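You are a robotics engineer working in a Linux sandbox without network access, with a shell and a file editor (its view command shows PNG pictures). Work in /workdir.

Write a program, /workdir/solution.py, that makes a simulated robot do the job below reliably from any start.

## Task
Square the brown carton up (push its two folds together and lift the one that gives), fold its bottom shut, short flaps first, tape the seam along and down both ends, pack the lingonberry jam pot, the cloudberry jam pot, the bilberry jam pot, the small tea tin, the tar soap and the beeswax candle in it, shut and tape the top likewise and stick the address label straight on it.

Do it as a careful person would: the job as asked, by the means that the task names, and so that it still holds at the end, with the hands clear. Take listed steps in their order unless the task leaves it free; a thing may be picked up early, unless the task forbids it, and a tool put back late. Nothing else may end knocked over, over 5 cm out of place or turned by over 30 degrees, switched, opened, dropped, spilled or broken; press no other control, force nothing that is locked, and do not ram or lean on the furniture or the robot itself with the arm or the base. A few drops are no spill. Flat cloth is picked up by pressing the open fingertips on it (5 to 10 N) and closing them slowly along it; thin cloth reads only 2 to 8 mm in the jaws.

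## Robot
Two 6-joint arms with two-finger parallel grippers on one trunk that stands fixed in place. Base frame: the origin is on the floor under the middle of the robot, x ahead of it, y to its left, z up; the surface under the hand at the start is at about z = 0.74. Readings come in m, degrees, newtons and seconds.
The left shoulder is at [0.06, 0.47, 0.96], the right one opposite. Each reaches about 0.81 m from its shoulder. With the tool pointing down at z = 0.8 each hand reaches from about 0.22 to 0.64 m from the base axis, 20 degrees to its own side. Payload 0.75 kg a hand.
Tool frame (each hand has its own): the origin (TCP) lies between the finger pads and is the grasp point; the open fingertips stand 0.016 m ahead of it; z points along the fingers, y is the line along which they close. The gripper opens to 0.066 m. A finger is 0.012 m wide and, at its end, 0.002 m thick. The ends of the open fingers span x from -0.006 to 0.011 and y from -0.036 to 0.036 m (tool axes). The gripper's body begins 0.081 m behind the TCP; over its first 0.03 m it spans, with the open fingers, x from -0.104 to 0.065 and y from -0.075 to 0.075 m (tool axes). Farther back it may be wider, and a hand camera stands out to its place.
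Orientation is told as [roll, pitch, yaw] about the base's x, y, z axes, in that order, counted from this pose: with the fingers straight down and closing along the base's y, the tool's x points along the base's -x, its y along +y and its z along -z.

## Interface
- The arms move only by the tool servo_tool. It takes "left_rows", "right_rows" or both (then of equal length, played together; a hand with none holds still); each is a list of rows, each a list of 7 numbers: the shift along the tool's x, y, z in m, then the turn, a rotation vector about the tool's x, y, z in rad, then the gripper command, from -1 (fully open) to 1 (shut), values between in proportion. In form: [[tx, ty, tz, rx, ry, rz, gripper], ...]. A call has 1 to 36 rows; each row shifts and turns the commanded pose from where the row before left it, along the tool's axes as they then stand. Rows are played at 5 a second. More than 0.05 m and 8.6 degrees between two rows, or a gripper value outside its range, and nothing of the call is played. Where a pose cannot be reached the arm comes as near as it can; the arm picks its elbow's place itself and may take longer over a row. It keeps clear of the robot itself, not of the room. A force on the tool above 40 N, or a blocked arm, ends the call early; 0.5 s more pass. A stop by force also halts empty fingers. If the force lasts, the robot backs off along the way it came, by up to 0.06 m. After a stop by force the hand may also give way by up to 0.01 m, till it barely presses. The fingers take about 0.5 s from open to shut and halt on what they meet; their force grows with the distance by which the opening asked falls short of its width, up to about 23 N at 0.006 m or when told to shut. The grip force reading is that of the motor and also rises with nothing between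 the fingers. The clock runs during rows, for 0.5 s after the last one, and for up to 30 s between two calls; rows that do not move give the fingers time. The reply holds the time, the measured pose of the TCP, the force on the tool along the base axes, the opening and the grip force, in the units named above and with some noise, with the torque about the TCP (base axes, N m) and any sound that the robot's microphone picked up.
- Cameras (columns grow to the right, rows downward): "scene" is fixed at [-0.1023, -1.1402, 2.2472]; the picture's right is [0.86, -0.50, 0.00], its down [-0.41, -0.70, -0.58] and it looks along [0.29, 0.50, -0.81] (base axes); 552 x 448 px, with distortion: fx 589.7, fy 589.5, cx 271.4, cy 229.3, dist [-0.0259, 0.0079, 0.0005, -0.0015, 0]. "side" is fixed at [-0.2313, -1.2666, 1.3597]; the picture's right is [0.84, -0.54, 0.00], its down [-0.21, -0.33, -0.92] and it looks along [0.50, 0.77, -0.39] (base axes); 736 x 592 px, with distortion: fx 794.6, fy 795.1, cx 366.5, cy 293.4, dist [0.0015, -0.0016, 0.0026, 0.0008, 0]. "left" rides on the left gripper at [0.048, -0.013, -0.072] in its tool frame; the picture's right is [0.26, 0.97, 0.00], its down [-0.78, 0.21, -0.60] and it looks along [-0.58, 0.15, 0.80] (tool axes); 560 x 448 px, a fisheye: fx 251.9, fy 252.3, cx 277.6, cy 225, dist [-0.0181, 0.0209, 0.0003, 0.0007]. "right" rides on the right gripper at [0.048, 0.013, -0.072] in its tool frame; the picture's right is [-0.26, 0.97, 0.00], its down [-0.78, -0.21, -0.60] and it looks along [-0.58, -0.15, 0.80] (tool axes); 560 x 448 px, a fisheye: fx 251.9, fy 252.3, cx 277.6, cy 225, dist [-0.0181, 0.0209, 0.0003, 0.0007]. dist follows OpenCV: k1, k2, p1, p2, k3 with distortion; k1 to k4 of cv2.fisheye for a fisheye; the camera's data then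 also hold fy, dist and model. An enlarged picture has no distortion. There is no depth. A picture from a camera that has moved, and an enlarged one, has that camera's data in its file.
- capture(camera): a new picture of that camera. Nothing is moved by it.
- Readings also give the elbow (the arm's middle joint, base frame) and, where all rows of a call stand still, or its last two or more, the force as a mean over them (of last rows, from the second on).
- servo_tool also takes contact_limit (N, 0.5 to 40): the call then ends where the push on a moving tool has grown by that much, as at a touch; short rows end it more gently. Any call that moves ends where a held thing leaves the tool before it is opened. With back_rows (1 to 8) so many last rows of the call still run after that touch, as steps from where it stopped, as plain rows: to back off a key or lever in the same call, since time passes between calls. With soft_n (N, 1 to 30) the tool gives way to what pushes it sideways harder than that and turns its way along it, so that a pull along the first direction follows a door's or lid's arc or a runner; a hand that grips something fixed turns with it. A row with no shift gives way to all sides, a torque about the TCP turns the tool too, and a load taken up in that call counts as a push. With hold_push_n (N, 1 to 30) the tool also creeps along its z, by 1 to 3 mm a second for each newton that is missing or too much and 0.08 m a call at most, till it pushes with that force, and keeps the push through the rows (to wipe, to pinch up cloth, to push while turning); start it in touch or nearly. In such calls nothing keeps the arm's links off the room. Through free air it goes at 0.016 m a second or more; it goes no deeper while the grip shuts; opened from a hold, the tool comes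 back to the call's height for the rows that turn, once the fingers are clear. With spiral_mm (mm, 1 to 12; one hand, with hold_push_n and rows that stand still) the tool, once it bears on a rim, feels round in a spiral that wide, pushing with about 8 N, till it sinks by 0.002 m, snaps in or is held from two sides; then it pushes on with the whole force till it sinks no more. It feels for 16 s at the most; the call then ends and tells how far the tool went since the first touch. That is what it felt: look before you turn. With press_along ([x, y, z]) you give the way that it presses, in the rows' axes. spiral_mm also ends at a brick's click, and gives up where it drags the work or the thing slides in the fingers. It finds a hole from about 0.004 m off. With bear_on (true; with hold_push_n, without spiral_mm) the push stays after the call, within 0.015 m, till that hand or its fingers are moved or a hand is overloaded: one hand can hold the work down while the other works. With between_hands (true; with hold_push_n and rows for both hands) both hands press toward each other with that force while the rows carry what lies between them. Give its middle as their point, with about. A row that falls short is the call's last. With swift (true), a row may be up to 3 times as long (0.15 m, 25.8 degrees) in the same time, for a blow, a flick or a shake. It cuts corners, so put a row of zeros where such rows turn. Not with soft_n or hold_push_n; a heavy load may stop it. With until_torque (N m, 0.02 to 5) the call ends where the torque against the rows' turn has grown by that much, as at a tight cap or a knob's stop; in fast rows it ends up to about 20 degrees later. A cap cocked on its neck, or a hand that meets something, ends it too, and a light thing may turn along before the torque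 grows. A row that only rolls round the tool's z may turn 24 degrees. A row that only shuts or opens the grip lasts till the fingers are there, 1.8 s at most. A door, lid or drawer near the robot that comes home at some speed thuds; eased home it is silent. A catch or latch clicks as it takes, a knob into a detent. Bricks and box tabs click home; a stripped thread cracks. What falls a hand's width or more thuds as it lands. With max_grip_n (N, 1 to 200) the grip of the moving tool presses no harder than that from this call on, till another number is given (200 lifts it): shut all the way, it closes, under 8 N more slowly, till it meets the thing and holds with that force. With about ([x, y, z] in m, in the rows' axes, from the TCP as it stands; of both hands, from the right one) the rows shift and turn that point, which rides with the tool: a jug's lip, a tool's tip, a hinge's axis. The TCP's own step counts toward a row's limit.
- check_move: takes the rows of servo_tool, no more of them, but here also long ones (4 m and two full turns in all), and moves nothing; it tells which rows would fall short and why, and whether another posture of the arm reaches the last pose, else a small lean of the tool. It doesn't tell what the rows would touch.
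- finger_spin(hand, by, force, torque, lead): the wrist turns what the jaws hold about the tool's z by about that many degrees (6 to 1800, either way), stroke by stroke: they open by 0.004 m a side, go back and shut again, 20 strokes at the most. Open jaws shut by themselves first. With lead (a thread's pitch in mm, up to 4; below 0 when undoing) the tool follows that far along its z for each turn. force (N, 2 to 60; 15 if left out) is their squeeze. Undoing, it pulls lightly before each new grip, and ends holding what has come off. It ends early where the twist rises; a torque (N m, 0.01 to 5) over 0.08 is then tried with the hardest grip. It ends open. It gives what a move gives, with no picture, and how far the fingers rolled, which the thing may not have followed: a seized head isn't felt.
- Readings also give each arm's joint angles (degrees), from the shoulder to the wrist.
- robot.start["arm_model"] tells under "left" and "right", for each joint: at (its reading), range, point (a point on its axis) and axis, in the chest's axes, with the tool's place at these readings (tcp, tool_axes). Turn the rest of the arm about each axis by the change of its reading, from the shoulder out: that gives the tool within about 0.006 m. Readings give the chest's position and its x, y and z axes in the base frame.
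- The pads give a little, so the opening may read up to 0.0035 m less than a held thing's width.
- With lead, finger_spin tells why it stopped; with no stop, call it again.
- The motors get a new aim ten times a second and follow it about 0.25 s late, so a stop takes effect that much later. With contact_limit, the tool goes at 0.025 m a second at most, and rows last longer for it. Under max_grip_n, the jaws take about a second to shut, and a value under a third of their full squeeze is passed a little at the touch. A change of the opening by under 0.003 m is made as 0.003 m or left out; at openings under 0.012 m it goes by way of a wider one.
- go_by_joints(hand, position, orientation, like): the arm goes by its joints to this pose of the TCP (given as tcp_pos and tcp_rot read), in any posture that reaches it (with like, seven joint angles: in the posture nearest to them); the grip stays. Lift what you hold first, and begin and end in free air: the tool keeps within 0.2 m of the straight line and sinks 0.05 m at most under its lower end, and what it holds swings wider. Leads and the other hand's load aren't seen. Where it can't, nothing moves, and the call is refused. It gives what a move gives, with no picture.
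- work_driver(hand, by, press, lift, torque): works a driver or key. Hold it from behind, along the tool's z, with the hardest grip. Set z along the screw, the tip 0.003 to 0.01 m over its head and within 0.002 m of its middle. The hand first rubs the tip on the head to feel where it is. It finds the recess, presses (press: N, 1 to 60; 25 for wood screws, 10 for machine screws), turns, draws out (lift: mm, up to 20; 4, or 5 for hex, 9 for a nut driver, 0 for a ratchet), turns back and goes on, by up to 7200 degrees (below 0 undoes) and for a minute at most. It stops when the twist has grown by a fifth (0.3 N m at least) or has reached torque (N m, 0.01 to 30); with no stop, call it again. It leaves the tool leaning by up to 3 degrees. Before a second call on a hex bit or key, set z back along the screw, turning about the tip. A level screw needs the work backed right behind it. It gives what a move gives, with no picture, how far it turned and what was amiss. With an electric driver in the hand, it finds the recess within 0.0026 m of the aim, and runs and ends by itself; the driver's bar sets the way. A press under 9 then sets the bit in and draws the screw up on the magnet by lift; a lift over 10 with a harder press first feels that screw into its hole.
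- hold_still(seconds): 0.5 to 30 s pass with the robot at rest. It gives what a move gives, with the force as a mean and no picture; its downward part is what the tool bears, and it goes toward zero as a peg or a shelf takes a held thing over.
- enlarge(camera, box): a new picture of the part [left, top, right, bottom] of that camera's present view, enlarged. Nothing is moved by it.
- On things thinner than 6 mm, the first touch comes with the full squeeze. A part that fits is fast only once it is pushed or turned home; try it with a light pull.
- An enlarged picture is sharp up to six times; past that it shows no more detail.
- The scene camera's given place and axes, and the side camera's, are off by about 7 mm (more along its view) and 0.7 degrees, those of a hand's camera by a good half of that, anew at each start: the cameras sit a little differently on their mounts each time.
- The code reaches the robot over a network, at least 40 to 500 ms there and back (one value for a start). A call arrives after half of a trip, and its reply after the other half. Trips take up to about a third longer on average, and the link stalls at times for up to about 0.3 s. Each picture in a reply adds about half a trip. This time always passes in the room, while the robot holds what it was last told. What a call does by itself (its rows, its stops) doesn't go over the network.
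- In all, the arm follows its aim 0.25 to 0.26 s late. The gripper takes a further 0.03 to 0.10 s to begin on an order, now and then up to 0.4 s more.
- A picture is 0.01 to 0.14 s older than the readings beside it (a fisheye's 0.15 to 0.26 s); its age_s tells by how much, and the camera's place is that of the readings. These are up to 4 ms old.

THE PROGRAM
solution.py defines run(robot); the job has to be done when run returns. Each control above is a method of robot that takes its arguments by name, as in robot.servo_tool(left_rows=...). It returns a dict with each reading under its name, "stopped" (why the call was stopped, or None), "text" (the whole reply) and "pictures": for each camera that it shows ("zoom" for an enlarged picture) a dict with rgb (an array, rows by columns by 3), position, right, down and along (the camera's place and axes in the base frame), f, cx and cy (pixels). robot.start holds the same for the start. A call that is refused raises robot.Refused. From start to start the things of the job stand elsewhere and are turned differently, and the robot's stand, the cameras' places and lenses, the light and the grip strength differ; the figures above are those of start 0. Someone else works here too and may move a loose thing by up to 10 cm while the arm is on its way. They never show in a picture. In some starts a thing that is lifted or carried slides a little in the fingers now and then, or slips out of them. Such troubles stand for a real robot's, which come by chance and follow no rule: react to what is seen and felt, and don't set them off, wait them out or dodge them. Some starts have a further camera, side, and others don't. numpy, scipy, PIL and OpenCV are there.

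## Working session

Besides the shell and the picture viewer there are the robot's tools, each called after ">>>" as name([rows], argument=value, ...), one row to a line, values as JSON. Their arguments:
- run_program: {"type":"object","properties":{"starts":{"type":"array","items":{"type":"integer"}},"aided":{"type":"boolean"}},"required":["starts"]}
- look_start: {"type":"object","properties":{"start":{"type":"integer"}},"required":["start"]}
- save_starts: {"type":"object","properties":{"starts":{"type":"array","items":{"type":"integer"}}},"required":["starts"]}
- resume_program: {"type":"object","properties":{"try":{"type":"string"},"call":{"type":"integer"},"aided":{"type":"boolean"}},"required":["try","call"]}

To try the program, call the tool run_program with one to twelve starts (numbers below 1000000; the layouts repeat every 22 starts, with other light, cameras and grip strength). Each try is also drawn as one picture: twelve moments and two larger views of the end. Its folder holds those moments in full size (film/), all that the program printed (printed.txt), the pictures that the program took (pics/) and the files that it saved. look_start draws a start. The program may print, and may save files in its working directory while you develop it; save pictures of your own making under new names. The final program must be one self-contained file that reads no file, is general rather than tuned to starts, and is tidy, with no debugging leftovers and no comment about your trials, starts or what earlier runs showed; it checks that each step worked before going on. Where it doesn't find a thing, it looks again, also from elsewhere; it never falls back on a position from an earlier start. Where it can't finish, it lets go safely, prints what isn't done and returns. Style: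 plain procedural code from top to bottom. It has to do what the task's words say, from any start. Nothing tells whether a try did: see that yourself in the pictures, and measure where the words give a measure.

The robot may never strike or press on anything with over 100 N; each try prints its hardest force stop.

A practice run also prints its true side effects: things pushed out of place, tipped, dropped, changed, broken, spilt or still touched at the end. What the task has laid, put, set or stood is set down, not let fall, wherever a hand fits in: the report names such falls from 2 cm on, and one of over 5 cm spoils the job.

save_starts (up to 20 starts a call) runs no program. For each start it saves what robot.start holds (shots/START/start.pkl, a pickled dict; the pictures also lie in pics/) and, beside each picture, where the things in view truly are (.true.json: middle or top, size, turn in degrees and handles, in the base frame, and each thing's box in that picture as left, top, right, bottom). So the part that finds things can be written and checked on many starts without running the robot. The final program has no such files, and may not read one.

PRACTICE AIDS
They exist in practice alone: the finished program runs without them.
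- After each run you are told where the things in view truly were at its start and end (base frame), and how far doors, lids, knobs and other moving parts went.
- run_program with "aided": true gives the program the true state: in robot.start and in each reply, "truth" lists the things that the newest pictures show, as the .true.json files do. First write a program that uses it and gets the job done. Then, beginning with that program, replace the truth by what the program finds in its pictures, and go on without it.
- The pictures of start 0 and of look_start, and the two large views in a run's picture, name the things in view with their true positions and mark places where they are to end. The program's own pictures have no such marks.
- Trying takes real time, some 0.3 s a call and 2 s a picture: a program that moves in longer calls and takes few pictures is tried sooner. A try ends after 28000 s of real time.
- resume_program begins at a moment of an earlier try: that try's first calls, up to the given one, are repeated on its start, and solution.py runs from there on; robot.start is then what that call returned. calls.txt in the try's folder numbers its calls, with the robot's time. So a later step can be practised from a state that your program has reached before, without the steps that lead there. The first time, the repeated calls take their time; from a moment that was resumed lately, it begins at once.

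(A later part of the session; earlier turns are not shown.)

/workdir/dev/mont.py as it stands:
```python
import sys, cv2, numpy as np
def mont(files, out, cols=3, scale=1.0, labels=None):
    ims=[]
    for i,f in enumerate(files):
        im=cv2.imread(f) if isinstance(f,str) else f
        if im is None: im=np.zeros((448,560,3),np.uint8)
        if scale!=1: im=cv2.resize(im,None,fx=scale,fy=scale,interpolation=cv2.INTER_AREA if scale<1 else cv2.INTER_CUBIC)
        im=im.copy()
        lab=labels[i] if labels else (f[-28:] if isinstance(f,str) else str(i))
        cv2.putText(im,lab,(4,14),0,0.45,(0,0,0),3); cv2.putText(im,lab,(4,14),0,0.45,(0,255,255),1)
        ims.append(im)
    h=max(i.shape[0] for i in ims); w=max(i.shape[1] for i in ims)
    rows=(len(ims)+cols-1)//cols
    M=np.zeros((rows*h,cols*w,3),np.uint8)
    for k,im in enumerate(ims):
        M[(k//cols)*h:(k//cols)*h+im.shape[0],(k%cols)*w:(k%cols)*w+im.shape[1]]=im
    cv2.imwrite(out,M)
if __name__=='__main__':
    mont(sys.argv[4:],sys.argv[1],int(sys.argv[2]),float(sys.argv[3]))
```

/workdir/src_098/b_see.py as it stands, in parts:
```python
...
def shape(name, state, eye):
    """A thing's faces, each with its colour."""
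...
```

View /workdir/runs/098_start66/film.png

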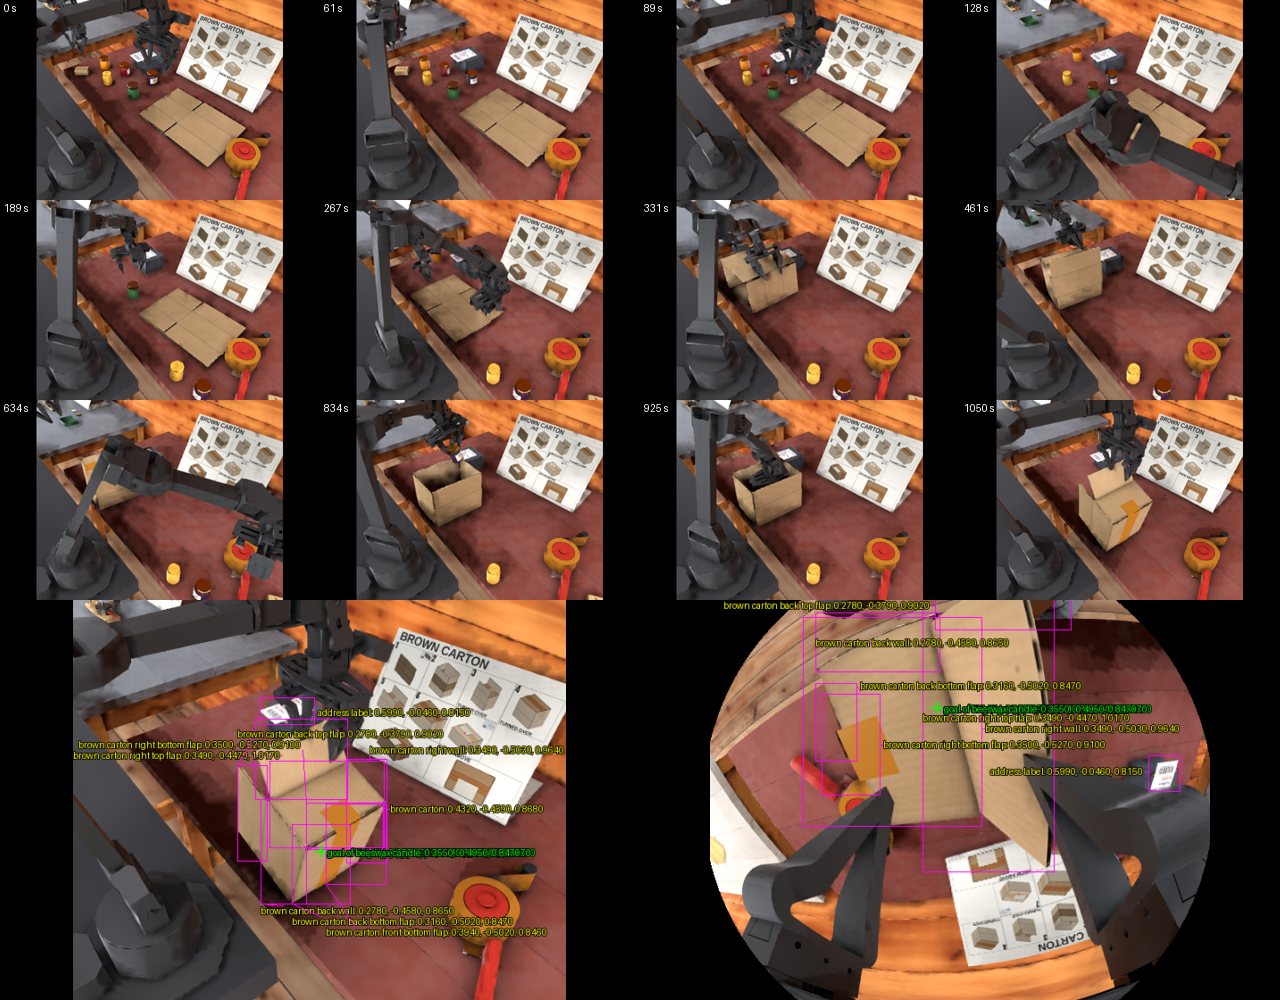

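```bash
cd /workdir; tail -45 runs/098_start66/calls.txt | cut -c1-230; ls runs/098_start66/pics | tail -20; sed -n '/^def splay_flaps/,/^def shut_flaps/p' src/d_carton.py
```

```text
513 962.9 s servo_tool
514 963.0 s capture
515 964.6 s servo_tool
516 967.4 s go_by_joints
517 967.5 s capture
518 971.6 s servo_tool
519 973.5 s go_by_joints
520 974.9 s servo_tool
521 977.8 s servo_tool
522 978.8 s servo_tool
523 980.2 s servo_tool
524 983.0 s servo_tool
525 984.0 s servo_tool
526 985.5 s servo_tool
527 987.3 s go_by_joints
528 987.4 s capture
529 989.2 s servo_tool
530 991.0 s go_by_joints
531 991.1 s capture
532 993.1 s go_by_joints
533 998.1 s go_by_joints
534 999.1 s servo_tool
535 1001.7 s servo_tool
536 1003.7 s servo_tool
537 1007.1 s servo_tool
538 1008.2 s servo_tool
539 1010.8 s servo_tool
540 1012.7 s servo_tool
541 1014.4 s go_by_joints
542 1014.5 s capture
543 1016.2 s servo_tool
544 1017.8 s go_by_joints
545 1017.9 s capture
546 1019.8 s go_by_joints
547 1024.8 s go_by_joints
548 1026.0 s servo_tool
549 1031.8 s servo_tool
550 1035.2 s servo_tool
551 1035.3 s capture
552 1037.2 s go_by_joints
553 1037.3 s capture
554 1040.4 s capture
555 1042.5 s go_by_joints
556 1042.6 s capture
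557 1049.8 s go_by_joints
565_left.json
565_left.png
568_right.json
568_right.png
580_left.json
580_left.png
583_right.json
583_right.png
594_left.json
594_left.png
597_right.json
597_right.png
604_left.json
604_left.png
606_right.json
606_right.png
607_left.json
607_left.png
609_right.json
609_right.png
def splay_flaps(names):
    """Bend flaps a little outward."""
    c, az = S['box']
    for name in names:
        k = FLAPS.index(name)
        out, half = heading(az + 90 * k - 90), (SHORT, LONG)[k % 2]
        path = [tip_at(c + across * out + (S['crease'] + up) * Z, pointing(az + 90), SHUT) for across, up in (
            (0.4 * half, 0.14), (0.4 * half, 0.055), (half + 0.012, 0.055), (0.4 * half, 0.055))]
        if name == names[0]:
            travel('right', *path)
        go('right', path[1])
        trim('right')
        go('right', path[2], speed=0.05, rest=5)
        go('right', path[3], rest=0)
    go('right', path[0])


def short_crease(height, end):
    c, az = S['box']
    e, f = axes_of(az)
    return c + end * LONG * e + 0.012 * f + (height - 0.004) * Z, -end * e


def crease_short_flap(height, end):
    """Fold a short flap right in, so that it springs back only half way."""
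    steps = [(0, 0.06), (0, 0.015)] + [(a, np.interp(a, [30, 60], [-0.013, -0.007])) for a in range(0, 101, 10)]
    steps += [(80, 0.005), (60, 0.02), (55, 0.12)]
    path = [(far_flap_pose if end > 0 else near_flap_pose)(*short_crease(height, end), *step) for step in steps]
    travel('right', *path)
    go('right', path[1])
    go('right', *path[2:-3], speed=0.04)
    go('right', *path[-3:], speed=0.08)


def left_flap_path(height):
    """The left fingers fold their long flap by its edge and let it spring back."""
    c, az = S['box']
    e, f = axes_of(az)
    steps = [(0, 0.06), (0, 0.02)] + [(a, -0.009) for a in (2, 12, 22, 33, 45, 55, 65, 75, 83)] + [(72, 0.02), (58, 0.04), (45, 0.055)]
    return [long_flap_pose(c + SHORT * f + 0.078 * e + height * Z, -f, a, lift, np.interp(a, [2, 22, 33], [0.02, 0.027, 0.025]),
                           np.interp(a, [45, 90], [4, 10])) for a, lift in steps]


def press_left_flap(height):
    """The left fingertips press their flap flat, short of the seam."""
    c, az = S['box']
    e, f = axes_of(az)
    crease, R = c + SHORT * f + 0.072 * e + height * Z, pointing(az - 80, 32, 180)
    path = [(on_flap(crease, -f, a, 0.045) + lift * Z - R @ UNDER_TIP, R, SHUT)
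            for a, lift in ((44, 0.07), (44, 0.022), (44, 0), (52, -0.003), (61, -0.005), (70, -0.007), (80, -0.009), (90, -0.012))]
    if np.linalg.norm(tool('left')[0] - path[0][0]) > 0.12:
        travel('left', raised(path[0], 0.03), *path, lid_pose(height, -0.065, 0.02, 0))
    go('left', *path[:2], speed=0.1)
    trim('left')
    go('left', *path[2:], speed=0.05)


def begin_left_flap(height):
    """The right hand holds both short flaps down till the left long flap leans over them.

    The left fingers press on that flap's edge all the while, which also keeps the box from sliding."""
    f, long_path = heading(S['box'][1] + 90), left_flap_path(height)
    travel('left', (long_path[0][0] + 0.08 * f, *long_path[0][1:]), *long_path)
    path = [short_flaps_pose(height, *step) for step in (
        (0.036, 0.17, 30), (0.036, 0.12, 30), (0.052, 0.078, 32), (0.062, 0.05, 35), (0.064, 0.03, 42),
        (0.065, 0.012, 50), (0.062, -0.004, 56), (0.058, -0.016, 58))]
    away = [(path[-1][0] + up * Z - aside * f, *path[-1][1:]) for up, aside in ((0.07, 0.008), (0.15, 0.03), (0.22, 0.15))]
    travel('right', *path, *away)
    move(left=long_path[:2], right=path[1:2], speed=0.1)
    trim('left')
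    trim('right')
    go('left', long_path[2], speed=0.04)
    go('right', *path[2:], speed=0.04)
    peek(height)
    go('left', *long_path[3:6], speed=0.03, rest=3)
    peek(height)
    go('right', away[0], speed=0.06, rest=0)
    go('right', *away[1:], rest=0)


def crease_left_flap(height):
    """Fold the left flap the rest of the way, so that it keeps the short flaps down by itself."""
    path = left_flap_path(height)
    go('left', *path[6:11], speed=0.05, rest=3)
    go('left', *path[11:], speed=0.08)


def fold_long_flaps(height):
    """Press the left flap flat, fold the right one, and hand both over to the left fingertips."""
    press_left_flap(height)
    peek(height)
    c, az = S['box']
    e, f = axes_of(az)
    steps = [(0, 0.06), (0, 0.015)] + [(a, -0.007) for a in range(0, 81, 10)] + [(88, -0.002)]
    path = [long_flap_pose(c - SHORT * f + 0.012 * e + height * Z, f, a, lift, 0.025) for a, lift in steps]
    travel('right', (path[0][0] - 0.04 * f, *path[0][1:]), *path)
    go('right', *path[:2])
    trim('right')
    go('right', *path[2:], speed=0.04)
    press_down('right', 7, 0 * Z, rest=6)
    peek(height)
    go('left', *[lid_pose(height, *step) for step in ((0.072, -0.035, 0.045), (-0.065, -0.04, 0.045), (-0.065, 0.02, 0.035), (-0.065, 0.02, 0.015))])
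    hold_lid(height, -0.065, 0.02)
    let_up('right')
    shift('right', 0.06 * Z - 0.1 * f)


def short_flaps_caught():
    return S['flaps']['left'] > 21 and S['flaps']['far'] > 66


def catch_short_flaps(height):
    """Fold the short flaps and get the left long flap over them."""
    bring_box(*S['box place'])
    for name, end in 2 * (('far', 1), ('near', -1)):
        if S['flaps'][name] < 40:
            crease_short_flap(height, end)
            find_box(['right'], **{name: 55})
    begin_left_flap(height)
    find_box(['right'], 0.04, far=85, near=85, left=35)
    if short_flaps_caught():
        crease_left_flap(height)
        find_box(['right'], 0.04, left=45)


def shut_flaps():
```

```bash
cd /workdir; d=runs/098_start66/pics; python3 dev/mont.py v/a.png 3 0.9 $d/580_left.png $d/583_right.png $d/594_left.png $d/597_right.png $d/604_left.png $d/606_right.png; sed -n '/^def lower_into_box/,/^def choose_places/p' src/c_goods.py
```

```text
def lower_into_box(name, entry, above, slot):
    """Set the held good down in its slot, or a little beside it where something is in the way."""
    for aside in np.outer((0, -0.012, 0.012, 0), heading(S['box'][1])) * (SLOTS[name][0] or 1):
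        trim('right', free=Z)
        go('right', (above[0] + aside, above[1]), speed=0.1)
        if tool('right')[0][2] < above[0][2] + 0.03:
            trim('right')
            go('right', (slot[0] + aside, slot[1]), speed=0.05)
        if tool('right')[0][2] < slot[0][2] + 0.02:
            return
        log('   blocked in the box', name)
        go('right', raised(S['aim']['right'], 0.04), entry, speed=0.1)
    go('right', slot, speed=0.04, contact_limit=20)


def pack_good(name, path):
    grasp = pick_up('right', name, path)
    if grasp and carry('right', name, grasp, [raised(grasp, 0.03), *path[2:-2]]):
        lower_into_box(name, *path[-3:])
        set_grip('right', grip_for(GOODS[name][1] + 0.01), rest=3)
        peek(LOW)
        go('right', raised(S['aim']['right'], 0.03), raised(path[-3], 0.02), speed=0.1)
        del S['goods'][name]
        find_box(['right'])


def pack():
    bring_box(*S['packing place'])
    for name in GOODS:
        leaning = [flap for flap in FLAPS if S['flaps'][flap] > 14]
        if leaning:
            splay_flaps(leaning)
            find_box(**ALL_OPEN)
        for least_ease in (7, 7, 4, 4, 1, 1, 1, 1, -3, -3):
            if name not in S['goods']:
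                break
            path = plan_packing(name, *S['goods'][name], least_ease)
            if path:
                pack_good(name, path)
                continue
            spots = free_spots(name, [block(*S['box'], LONG + 0.05, SHORT + 0.08, 0, 1)])
            x = max(0.36, S['table'][0] + 0.09)
            handy = sorted((vec(x, -0.01), vec(x, -0.75)), key=lambda place: abs(place[1] - S['goods'][name][0][1]))
            spots = spots[np.concatenate([np.argsort(np.linalg.norm(spots[:, :2] - place, axis=1))[:360:15] for place in handy])]
            plan = plan_shift(name, spots, lambda centre, az: plan_packing(name, centre, az, least_ease + 1) is not None)
            if plan:
                shift_good(name, plan)
            elif least_ease == 1:
                nudge(name)
        if name in S['goods']:
            raise GiveUp(f'the {name} is not packed')


def choose_places():
```

View /workdir/v/a.png

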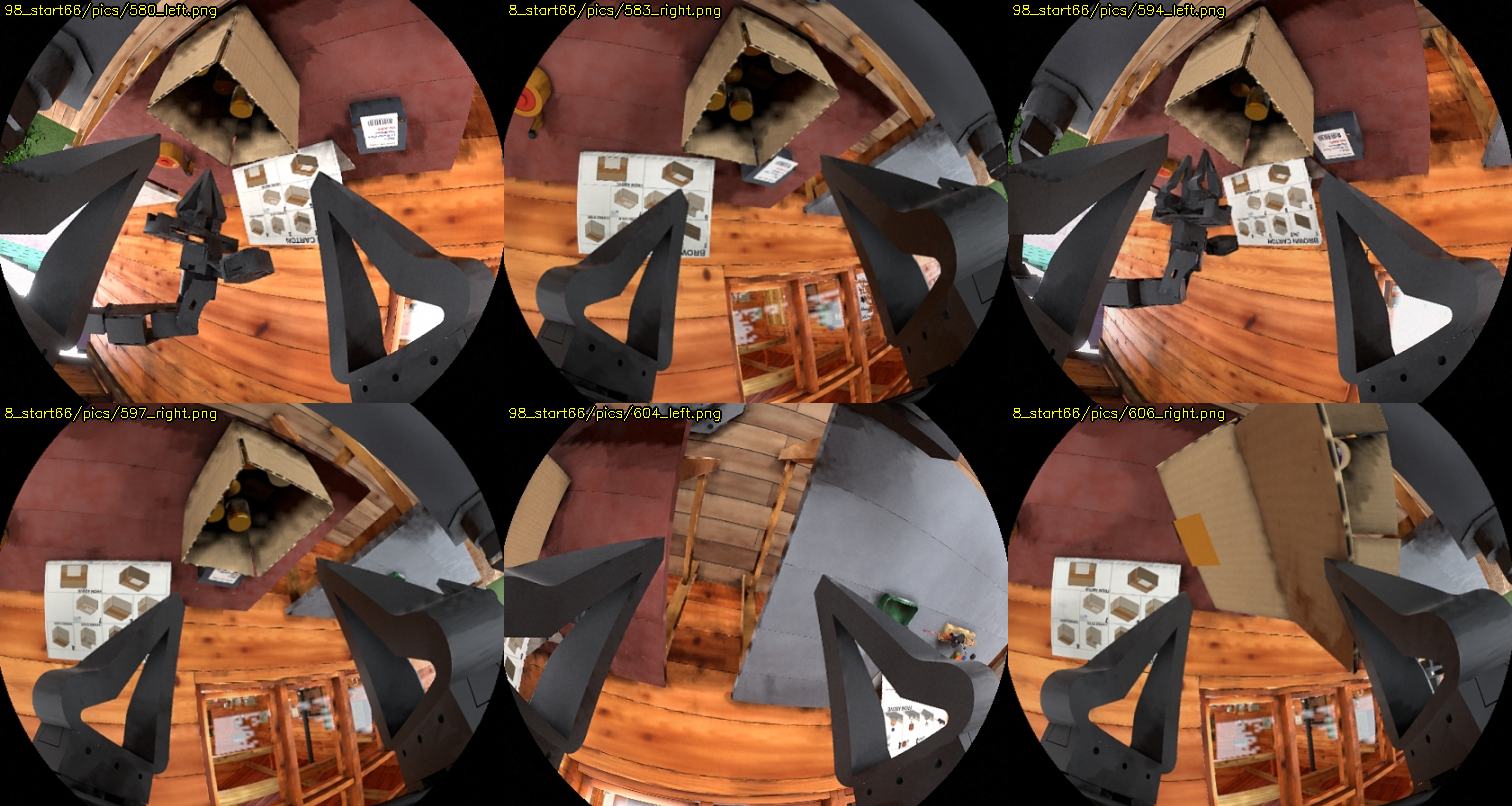

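```bash
cd /workdir; sed -n '/^# -.*flap/,/^def splay_flaps/p' src/d_carton.py; sed -n '/^def shut_flaps/,$p' src/d_carton.py
```

```text
# ---------------------------------------------------------------- shutting the flaps

LOWER_TIP, UPPER_TIP, UNDER_TIP = vec(0.002, 0.036, 0.016), vec(0.002, -0.035, 0.016), vec(-0.004, 0, 0.016)


def on_flap(crease, inward, angle, r):
    """The point r from the crease on the outside of a flap that is folded in by angle."""
    return crease + r * sloping(inward, 90 - angle) + 0.002 * np.sin(np.radians(angle)) * sloping(inward, 180 - angle)


def far_flap_pose(crease, inward, angle, lift):
    """The lower finger draws the far short flap toward the robot."""
    R = pointing(azimuth(-inward), np.interp(angle, [60, 105], [36, 64]), 90)
    point = on_flap(crease, inward, angle, np.interp(angle, [25, 55], [FLAP, 0.058]))
    return point - np.interp(angle, [15, 50], [0.018, 0]) * sloping(inward, 13) + lift * Z - R @ LOWER_TIP, R, OPEN


def near_flap_pose(crease, inward, angle, lift):
    """The lower finger's back lies on the near short flap's edge."""
    pitch = np.interp(angle, [45, 75, 100], [13, 30, 42])
    R = turn(inward, np.interp(angle, [30, 70], [0, 16])) @ pointing(azimuth(inward), pitch, 90)
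    over = 0.032 * sloping(inward, 22 - pitch)
    return on_flap(crease, inward, angle, FLAP) + over + lift * Z - R @ LOWER_TIP, R, OPEN


def short_flaps_pose(height, along, up, pitch):
    """The lower finger's back keeps the near short flap down while the upper fingertip presses the far one."""
    c, az = S['box']
    e, f = axes_of(az)
    R = turn(e, 16) @ pointing(az, pitch, 90)
    return c + along * e + 0.005 * f + (height - 0.004 + up) * Z - R @ UPPER_TIP, R, OPEN


def long_flap_pose(crease, inward, angle, lift, over, yaw=0):
    """The shut fingers lie on a long flap's edge and reach over it."""
    d, pitch = turn(Z, yaw) @ inward, np.interp(angle, [55, 90], [5, 26])
    R = pointing(azimuth(d), pitch, 180)
    over = over / (d @ inward) * sloping(d, 18 - pitch)
    return on_flap(crease, inward, angle, FLAP) + over + lift * Z - R @ UNDER_TIP, R, SHUT


def lid_pose(height, along, over, lift):
    """The left fingertips press the shut flaps, over beyond the seam."""
    c, az = S['box']
    R = pointing(az - 80, np.interp(lift, [0, 0.04], [25, 21]), 180)
    return c + along * heading(az) + over * heading(az - 80) + (height + lift) * Z - R @ UNDER_TIP, R, SHUT


def hold_lid(height, along, over):
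    go('left', lid_pose(height, along, over, -0.008), speed=0.05, rest=0)
    press_down('left', 16, 0 * Z, rest=7, bear_on=True)


def move_hold(height, along, over):
    let_up('left')
    go('left', lid_pose(height, along, over, 0.04), lid_pose(height, along, over, 0.012))
    hold_lid(height, along, over)


def splay_flaps(names):
def shut_flaps():
    """Fold the short flaps, then the long ones. The left hand is left holding them down."""
    for _ in range(4):
        if not short_flaps_caught():
            catch_short_flaps(S['crease'])
        if short_flaps_caught():
            fold_long_flaps(S['crease'])
            find_box(['right'], 0.04, **ALL_SHUT)
            if S['flaps']['right'] > 75:
                return
        let_up('left', 0.1)
        shift('left', 0.04 * Z + 0.08 * heading(S['box'][1] + 90))
        find_box(far=55, near=55, left=0, right=0)
    raise GiveUp('the flaps could not be shut')
```

```bash
cd /workdir; python3 dev/mont.py v/a.png 2 1.0 runs/098_start66/film/11_*.png runs/098_start66/pics/606_right.png runs/098_start66/pics/609_right.png runs/098_start66/pics/607_left.png
```

```text
(no output)
```

View /workdir/v/a.png

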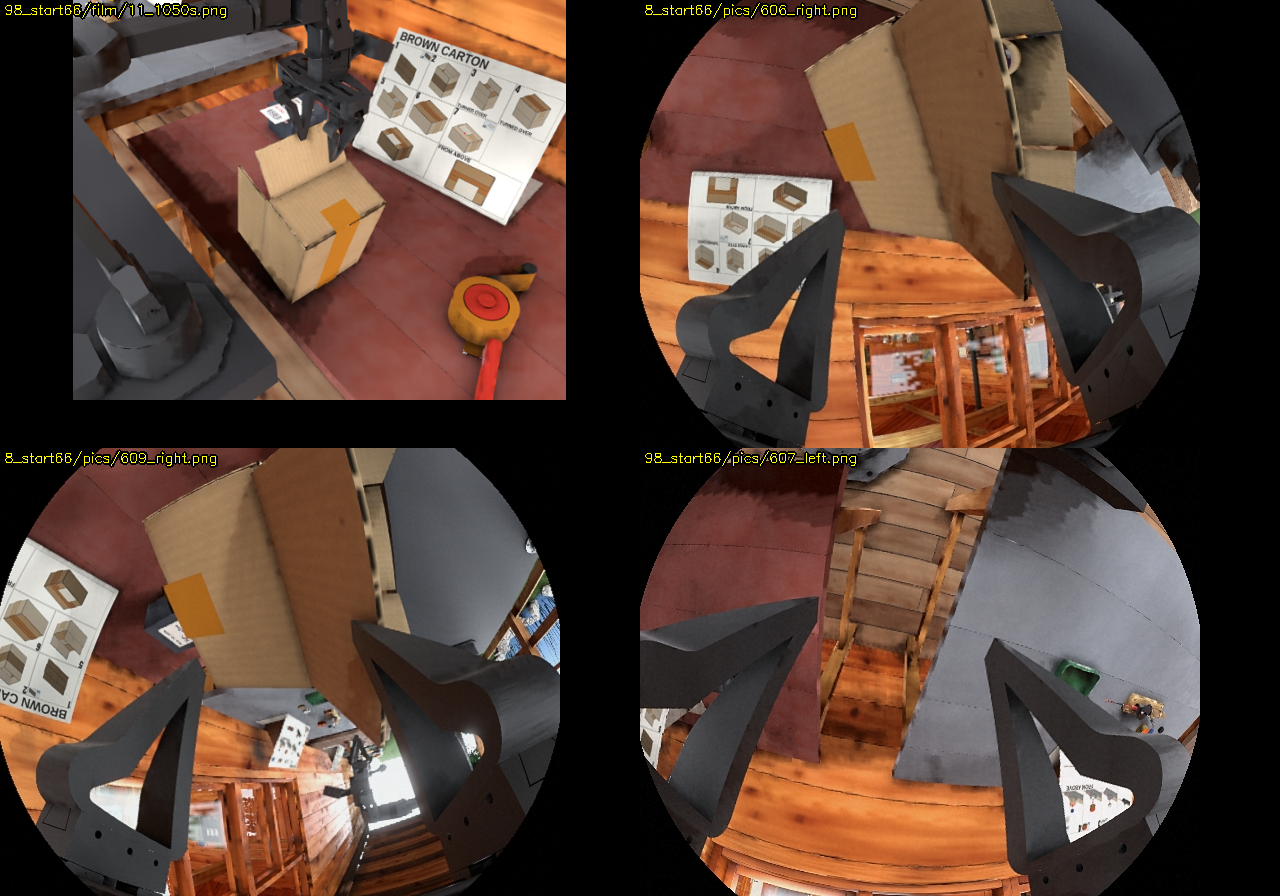

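View /workdir/runs/098_start68/film.png

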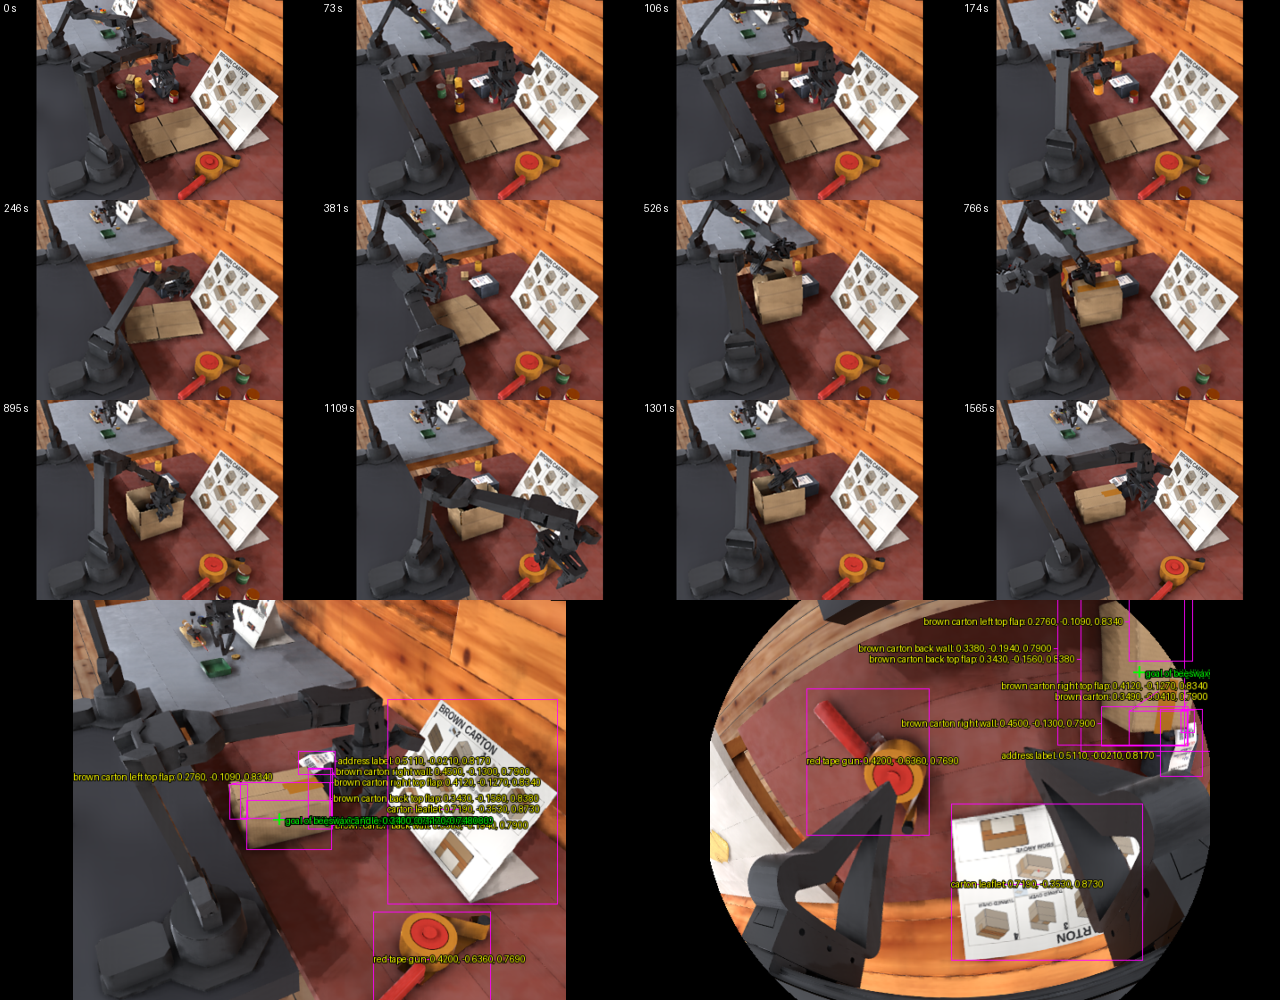

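```bash
cd /workdir; cat src/e_tape.py
```

```text
# ---------------------------------------------------------------- taping

GUN_GRIP, GUN_ROLLER = vec(-0.054, -0.0175, -0.008), vec(0.1455, -0.0535, -0.031)  # in the gun's axes, from its middle
GUN_HEIGHT = 0.029
GUN_IN_HAND = pointing(0, 52, 180)  # the gun swivels in the fingers till its handle rests on the gripper


def gun_grasp(pitch, twist=0):
    middle, az = S['gun']
    return middle + GUN_HEIGHT * Z + turn(Z, az) @ GUN_GRIP, pointing(az + twist, pitch, 180)


def easiest_gun_path(pitch):
    """The way down to the gun's handle, turned as little as the wrist allows."""
    grips = [gun_grasp(pitch, twist) for twist in (0, -2, 2, -4, 4, -6, 6, -8, 8)]
    paths = [[in_reach('right', raised(grip, 0.16)), raised(grip, 0.08), grip] for grip in grips]
    return max(paths, key=lambda path: min(best_posture('right', path)[0], 1))


def holding_gun():
    return S['grip']['right'] == SHUT and 0.014 < gap('right') < 0.03


def take_gun():
    """Lift the gun by its handle. Should it slip out, it is taken anew and later put back where it lay first."""
    home = None
    for _ in range(6):
        path = easiest_gun_path(85)
        travel('right', (*path[0], OPEN), *path[1:])
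        if not still_there('right', 'gun'):
            continue
        home, grasp = home or S['gun'], easiest_gun_path(85)[2]
        go('right', raised(grasp, 0.05))
        trim('right')
        if go('right', grasp, speed=0.08):
            set_grip('right', SHUT, rest=5)
        if holding_gun() and go('right', in_reach('right', raised(grasp, 0.1)), speed=0.05, rest=0):
            go('right', in_reach('right', raised(grasp, 0.24), 0.565), speed=0.1)
        if holding_gun():
            S['gun'], S['gun in hand'] = home, True
            return
        go('right', (*in_reach('right', raised(grasp, 0.16)), OPEN), rest=5)
    raise GiveUp('the tape gun could not be taken')


def swing_gun(pose):
    """Carry the gun to a pose by turning the wrist's joints evenly, which keeps the gun hanging."""
    for _ in range(3):
        start, q0 = S['aim']['right'], joints('right')
        q1 = min(postures('right', *pose[:2])[1], key=lambda q: abs(q[4] - q0[4]))
        w0, w1 = (p - WRIST_TO_TCP * R[:, 2] for p, R, *_ in (start, pose))
        ways = []
        for s in np.linspace(0.1, 0.9, 9):
            w, q = w0 + s * (w1 - w0), q0 + s * (q1 - q0)
            R = pose_of('right', np.r_[postures('right', w - WRIST_TO_TCP * Z, STRAIGHT_DOWN)[1][0][:3], q[3:]])[1]
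            ways.append((w + WRIST_TO_TCP * R[:, 2], R))
        if go('right', *ways, pose, speed=0.15, rate=32):
            return
    raise GiveUp('the tape gun could not be carried')


def put_gun_back():
    path = easiest_gun_path(75)
    swing_gun(in_reach('right', raised(path[2], 0.22), 0.565))
    go('right', path[1], speed=0.08)
    trim('right', free=Z)
    go('right', raised(path[2], 0.01), speed=0.05)
    set_grip('right', OPEN)
    lift_off('right', 0.15)
    S['gun in hand'] = False


def roller_pose(along, across, up, lean):
    """The hand's pose that has the roller's middle at a place over the seam, with the gun leaning back by lean."""
    c, az = S['box']
    e, f = axes_of(az)
    x, y = sloping(e, lean - 90), sloping(e, lean)
    G = turn(e, S['cant']) @ np.c_[x, y, np.cross(x, y)]
    roller = c + along * e + across * f + (S['crease'] + 0.002 + up) * Z
    return roller + G @ (GUN_GRIP - GUN_ROLLER), G @ GUN_IN_HAND


def roller_place():
    """Where the readings put the roller: along the seam, left of it and over the lid."""
    (p, R), (c, az) = tool('right'), S['box']
    return (p + R @ GUN_IN_HAND.T @ (GUN_ROLLER - GUN_GRIP) - c - (S['crease'] + 0.002) * Z) @ turn(Z, az)


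def settle_gun(pose, times=2, speed=0.05):
    for _ in range(times):
        if go('right', pose, speed=speed, rate=20):
            trim('right')


def ripped():
    """How often tape was heard to come off the roll since the last asking."""
    count, S['heard'] = S['heard'].count('rip'), ''
    return count


def press_on_wall(side, left, up, lean, steps):
    """Push the roller against an end wall, left of the seam, and draw it to the right till the tape takes.

    The gun gives in the fingers, so the push goes on for some steps after the hand has begun to lag."""
    e, lags, touched = heading(S['box'][1]), [], 0
    settle_gun(roller_pose(side * (LONG + 0.036), left, up, lean))
    peek_roller()
    ripped()
    for along in side * np.arange(LONG + 0.024, LONG - 0.05, -0.005):
        stopped = not go('right', roller_pose(along, left, up, lean), speed=0.03)
        if ripped():
            return True
        lags.append(side * (tool('right')[0] - S['aim']['right'][0]) @ e)
        touched += bool(touched or lags[-1] > min(lags) + 0.0035)
        if stopped or touched > steps or (not touched and side * along < LONG - 0.022):
            break
        trim('right', free=e, gain=0.6)
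    peek_roller()
    for across in np.arange(left - 0.007, left - 0.07, -0.007) if touched and not stopped else ():
        stopped = not go('right', roller_pose(along, across, up, lean), speed=0.03)
        if ripped():
            return True
        if stopped:
            break
    peek_roller()
    go('right', roller_pose(side * (LONG + 0.036), roller_place()[1], up, lean), speed=0.05)
    return False


def tape_wall(side, left, lean):
    for farther, up, steps in ((0, -0.016, 5), (0.016, -0.01, 6), (0.016, -0.022, 6), (0.03, -0.014, 7), (0.03, -0.003, 7)):
        if not holding_gun():
            break
        taken = press_on_wall(side, left + farther, up + 0.004 * (side < 0), lean, steps)
        peek_roller()
        log('wall', side, taken, lean, farther)
        if taken:
            return
    raise GiveUp('the tape does not take on an end wall')


def find_seam(along, left, push):
    """Press the roller on the lid, left of the seam, and draw it to the right till the tape takes; then centre it.

    Pressed and drawn to the left, the gun would swivel in the fingers."""
    f = heading(S['box'][1] + 90)
    for _ in range(4):
        settle_gun(roller_pose(along, left, 0.03, 10), times=1)
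        ripped()
        press_down('right', push, 0 * Z, rest=10)
        peek_roller()
        sunk = min(roller_place()[2] - 0.008, -0.002)
        for step in range(8 if holding_gun() else 0):
            if ripped():
                log('   top found', step, (roller_place() * 1000).round())
                return press_down('right', push, -(0.008 if step else 0.004) * f)
            press_down('right', push, -0.005 * f)
            if roller_place()[2] < sunk:  # it has rolled over the box's end
                along *= 0.78
                break
        else:
            left += 0.02
        let_up('right', 0.03)
    raise GiveUp('the tape does not take on the seam')


def roll_along(to, push):
    """Roll over the lid with a steady push till the tape has taken at to. Where it doesn't, seek the seam anew."""
    e = heading(S['box'][1])
    for _ in range(5):
        press_down('right', push, 0 * Z, rest=6)
        along, left, level = roller_place()
        taken, up = along, level
        while along > taken - 0.032 and not (along < -0.085 and up < level - 0.007):
            press_down('right', push, -0.012 * e, speed=0.04)
            before, (along, across, up), count = along, roller_place(), ripped()
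            log('   top at', (roller_place() * 1000).round(), count)
            taken, left = (along, across) if count else (taken, left)
            if taken < to:
                return
            if along > before - 0.004:
                break
            trim('right', free=e, gain=0.4)
        if taken < to + 0.012:
            return
        peek_roller()
        let_up('right', 0.03)
        find_seam(max(taken - 0.023, -0.096), left + 0.016, push)
        if roller_place()[0] < to:
            return
    raise GiveUp('the tape does not take all along the seam')


def cut_tape():
    """Tip the gun forward on the near wall till its blade cuts, and draw it away."""
    wall, across, up = roller_place()
    for off in (0.007, 0.001, -0.005):
        go('right', *[roller_pose(wall - off - out, across, up - 0.012, lean) for lean, out in ((45, 0), (32, 0), (24, 0.002), (16, 0.001))],
           roller_pose(wall - 0.04, across, -0.03, 25), speed=0.04, rate=15)
        log('cut low', 'snap' in S['heard'])
        go('right', roller_pose(wall - 0.04, across, 0.07, 15), speed=0.06, rate=20)
        log('cut', 'snap' in S['heard'])
        if 'snap' in S['heard']:
            return
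        go('right', roller_pose(wall - 0.04, across, up - 0.012, 45), speed=0.06, rate=20)
    raise GiveUp('the tape is not cut')


def shows_tape(height):
    """Look whether there is tape over the box's middle at that height."""
    c, az = S['box']
    view = look_at('right', c + height / 2 * Z, az + 45, 60, 0.34)
    points = c + height * Z + grid(np.arange(-0.06, 0.061, 0.01), np.arange(-0.06, 0.061, 0.005)) @ axes_of(az)
    return pixels(in_sight(view, 'orange'), project(view, points)).mean() > 0.12


def tape_seam():
    """Tape up the far wall, along the seam and down the near wall, while the left hand keeps the flaps down."""
    height, f = S['crease'], heading(S['box'][1] + 90)
    take_gun()
    S['cant'] = 0
    swing_gun(roller_pose(0.06, -0.2, 0.08, 10))
    lean = next(a for a in range(8, 60) if postures('right', *roller_pose(LONG + 0.02, 0, -0.02, a))[0] < 0.563)
    go('right', roller_pose(LONG + 0.02, -0.04, 0.07, lean + 8))
    settle_gun(roller_pose(LONG + 0.036, 0.008, 0.04, lean + 6), times=1, speed=0.1)
    tape_wall(1, 0.008, lean)
    wall, across, _ = roller_place()
    log('wall at', wall - LONG, across)
    go('right', roller_pose(wall + 0.012, across, 0, 15), roller_pose(wall + 0.006, across, 0.034, 12), speed=0.04, rate=15)
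    find_seam(0.082, across + 0.004, 4)
    peek_roller()
    roll_along(0.028, 4)
    peek_roller()
    move_hold(height, -0.04, -0.052)
    roll_along(-0.086, 3)
    peek_roller()
    along, across, _ = roller_place()
    let_up('right', 0.045)
    move_hold(height, -0.015, 0.005)
    go('right', roller_pose(along - 0.03, across, 0.04, 10), speed=0.05)
    S['cant'] = -8  # keeps the wrist from straightening during the cut
    settle_gun(roller_pose(-LONG - 0.036, across + 0.012, 0.03, 61), times=1)
    tape_wall(-1, across + 0.012, 61)
    cut_tape()
    let_up('left', 0.08)
    shift('left', 0.05 * Z + 0.1 * f)
    go('right', roller_pose(-0.05, -0.2, 0.07, 10))
    put_gun_back()
    find_box(**ALL_SHUT)
    if max(S['flaps']['left'], S['flaps']['right']) < 65 or not shows_tape(height):
        raise GiveUp('the tape does not hold the flaps down')
```

```bash
cd /workdir; python3 - <<'E'
import cv2,glob,numpy as np
ims=[]
for s in (68,74,70,71):
    f=sorted(glob.glob(f'runs/098_start{s}/film/*.png'))[-1]
    im=cv2.imread(f); print(im.shape)
    h,w=im.shape[:2]
    im=cv2.resize(im,(int(w*1.3),int(h*1.3)),interpolation=cv2.INTER_CUBIC)
    cv2.putText(im,str(s),(5,20),0,0.7,(0,255,255),2); ims.append(im[:, 80:-80])
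cv2.imwrite('v/a.png',np.vstack([np.hstack(ims[:2]),np.hstack(ims[2:])]))
E
for s in 68 74; do echo $s; tail -75 runs/098_start$s/calls.txt | awk '{printf "%s:%s:%s ", $1,$2,substr($4,1,2)}'; echo; done
```

```text
(400, 640, 3)
(400, 640, 3)
(400, 640, 3)
(400, 640, 3)
68
731:1440.8:se 732:1441.9:se 733:1443.0:se 734:1444.1:se 735:1445.3:se 736:1446.4:se 737:1447.5:se 738:1450.0:se 739:1451.4:se 740:1454.3:se 741:1455.4:se 742:1456.5:se 743:1458.7:se 744:1460.0:se 745:1461.3:se 746:1462.7:se 747:1464.0:se 748:1465.3:se 749:1466.6:se 750:1468.0:se 751:1469.7:se 752:1472.6:se 753:1473.7:se 754:1476.0:se 755:1477.4:se 756:1478.7:se 757:1480.4:se 758:1483.3:se 759:1484.4:se 760:1485.6:se 761:1486.7:se 762:1487.8:se 763:1488.9:se 764:1490.0:se 765:1491.2:se 766:1492.3:se 767:1493.6:se 768:1495.7:se 769:1498.7:se 770:1499.8:se 771:1500.9:se 772:1502.1:se 773:1503.2:se 774:1504.3:se 775:1505.4:se 776:1506.6:se 777:1507.7:se 778:1509.0:se 779:1511.1:se 780:1514.0:se 781:1515.2:se 782:1516.3:se 783:1517.4:se 784:1518.5:se 785:1519.7:se 786:1520.8:se 787:1521.9:se 788:1523.0:se 789:1524.4:se 790:1526.5:se 791:1529.4:se 792:1530.6:se 793:1531.7:se 794:1533.0:se 795:1535.2:se 796:1536.9:se 797:1540.0:se 798:1547.9:se 799:1550.2:se 800:1553.0:se 801:1555.5:se 802:1557.6:se 803:1559.8:se 804:1562.8:go 805:1565.3:go 
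74
617:1235.8:se 618:1237.8:se 619:1238.9:se 620:1240.4:se 621:1241.8:se 622:1242.9:se 623:1244.0:se 624:1245.2:se 625:1246.3:se 626:1247.7:se 627:1248.8:se 628:1249.9:se 629:1252.5:se 630:1254.0:se 631:1256.9:se 632:1258.0:se 633:1259.2:se 634:1261.3:se 635:1262.7:se 636:1264.0:se 637:1265.7:se 638:1268.7:se 639:1269.9:se 640:1271.0:se 641:1272.1:se 642:1273.3:se 643:1274.4:se 644:1275.5:se 645:1276.7:se 646:1277.8:se 647:1279.2:se 648:1281.5:se 649:1284.4:se 650:1285.5:se 651:1286.7:se 652:1287.8:se 653:1289.0:se 654:1290.1:se 655:1291.2:se 656:1292.4:se 657:1293.7:se 658:1295.0:se 659:1297.2:se 660:1300.1:se 661:1301.2:se 662:1302.4:se 663:1303.5:se 664:1304.7:se 665:1305.8:se 666:1306.9:se 667:1308.0:se 668:1309.2:se 669:1310.5:se 670:1312.7:se 671:1315.6:se 672:1316.7:se 673:1317.8:se 674:1319.0:se 675:1320.1:se 676:1321.2:se 677:1322.4:se 678:1323.5:se 679:1324.7:se 680:1326.0:se 681:1328.1:se 682:1330.0:se 683:1333.0:se 684:1340.9:se 685:1343.0:se 686:1345.8:se 687:1348.2:se 688:1350.3:se 689:1352.3:se 690:1355.1:go 691:1357.4:go 
```

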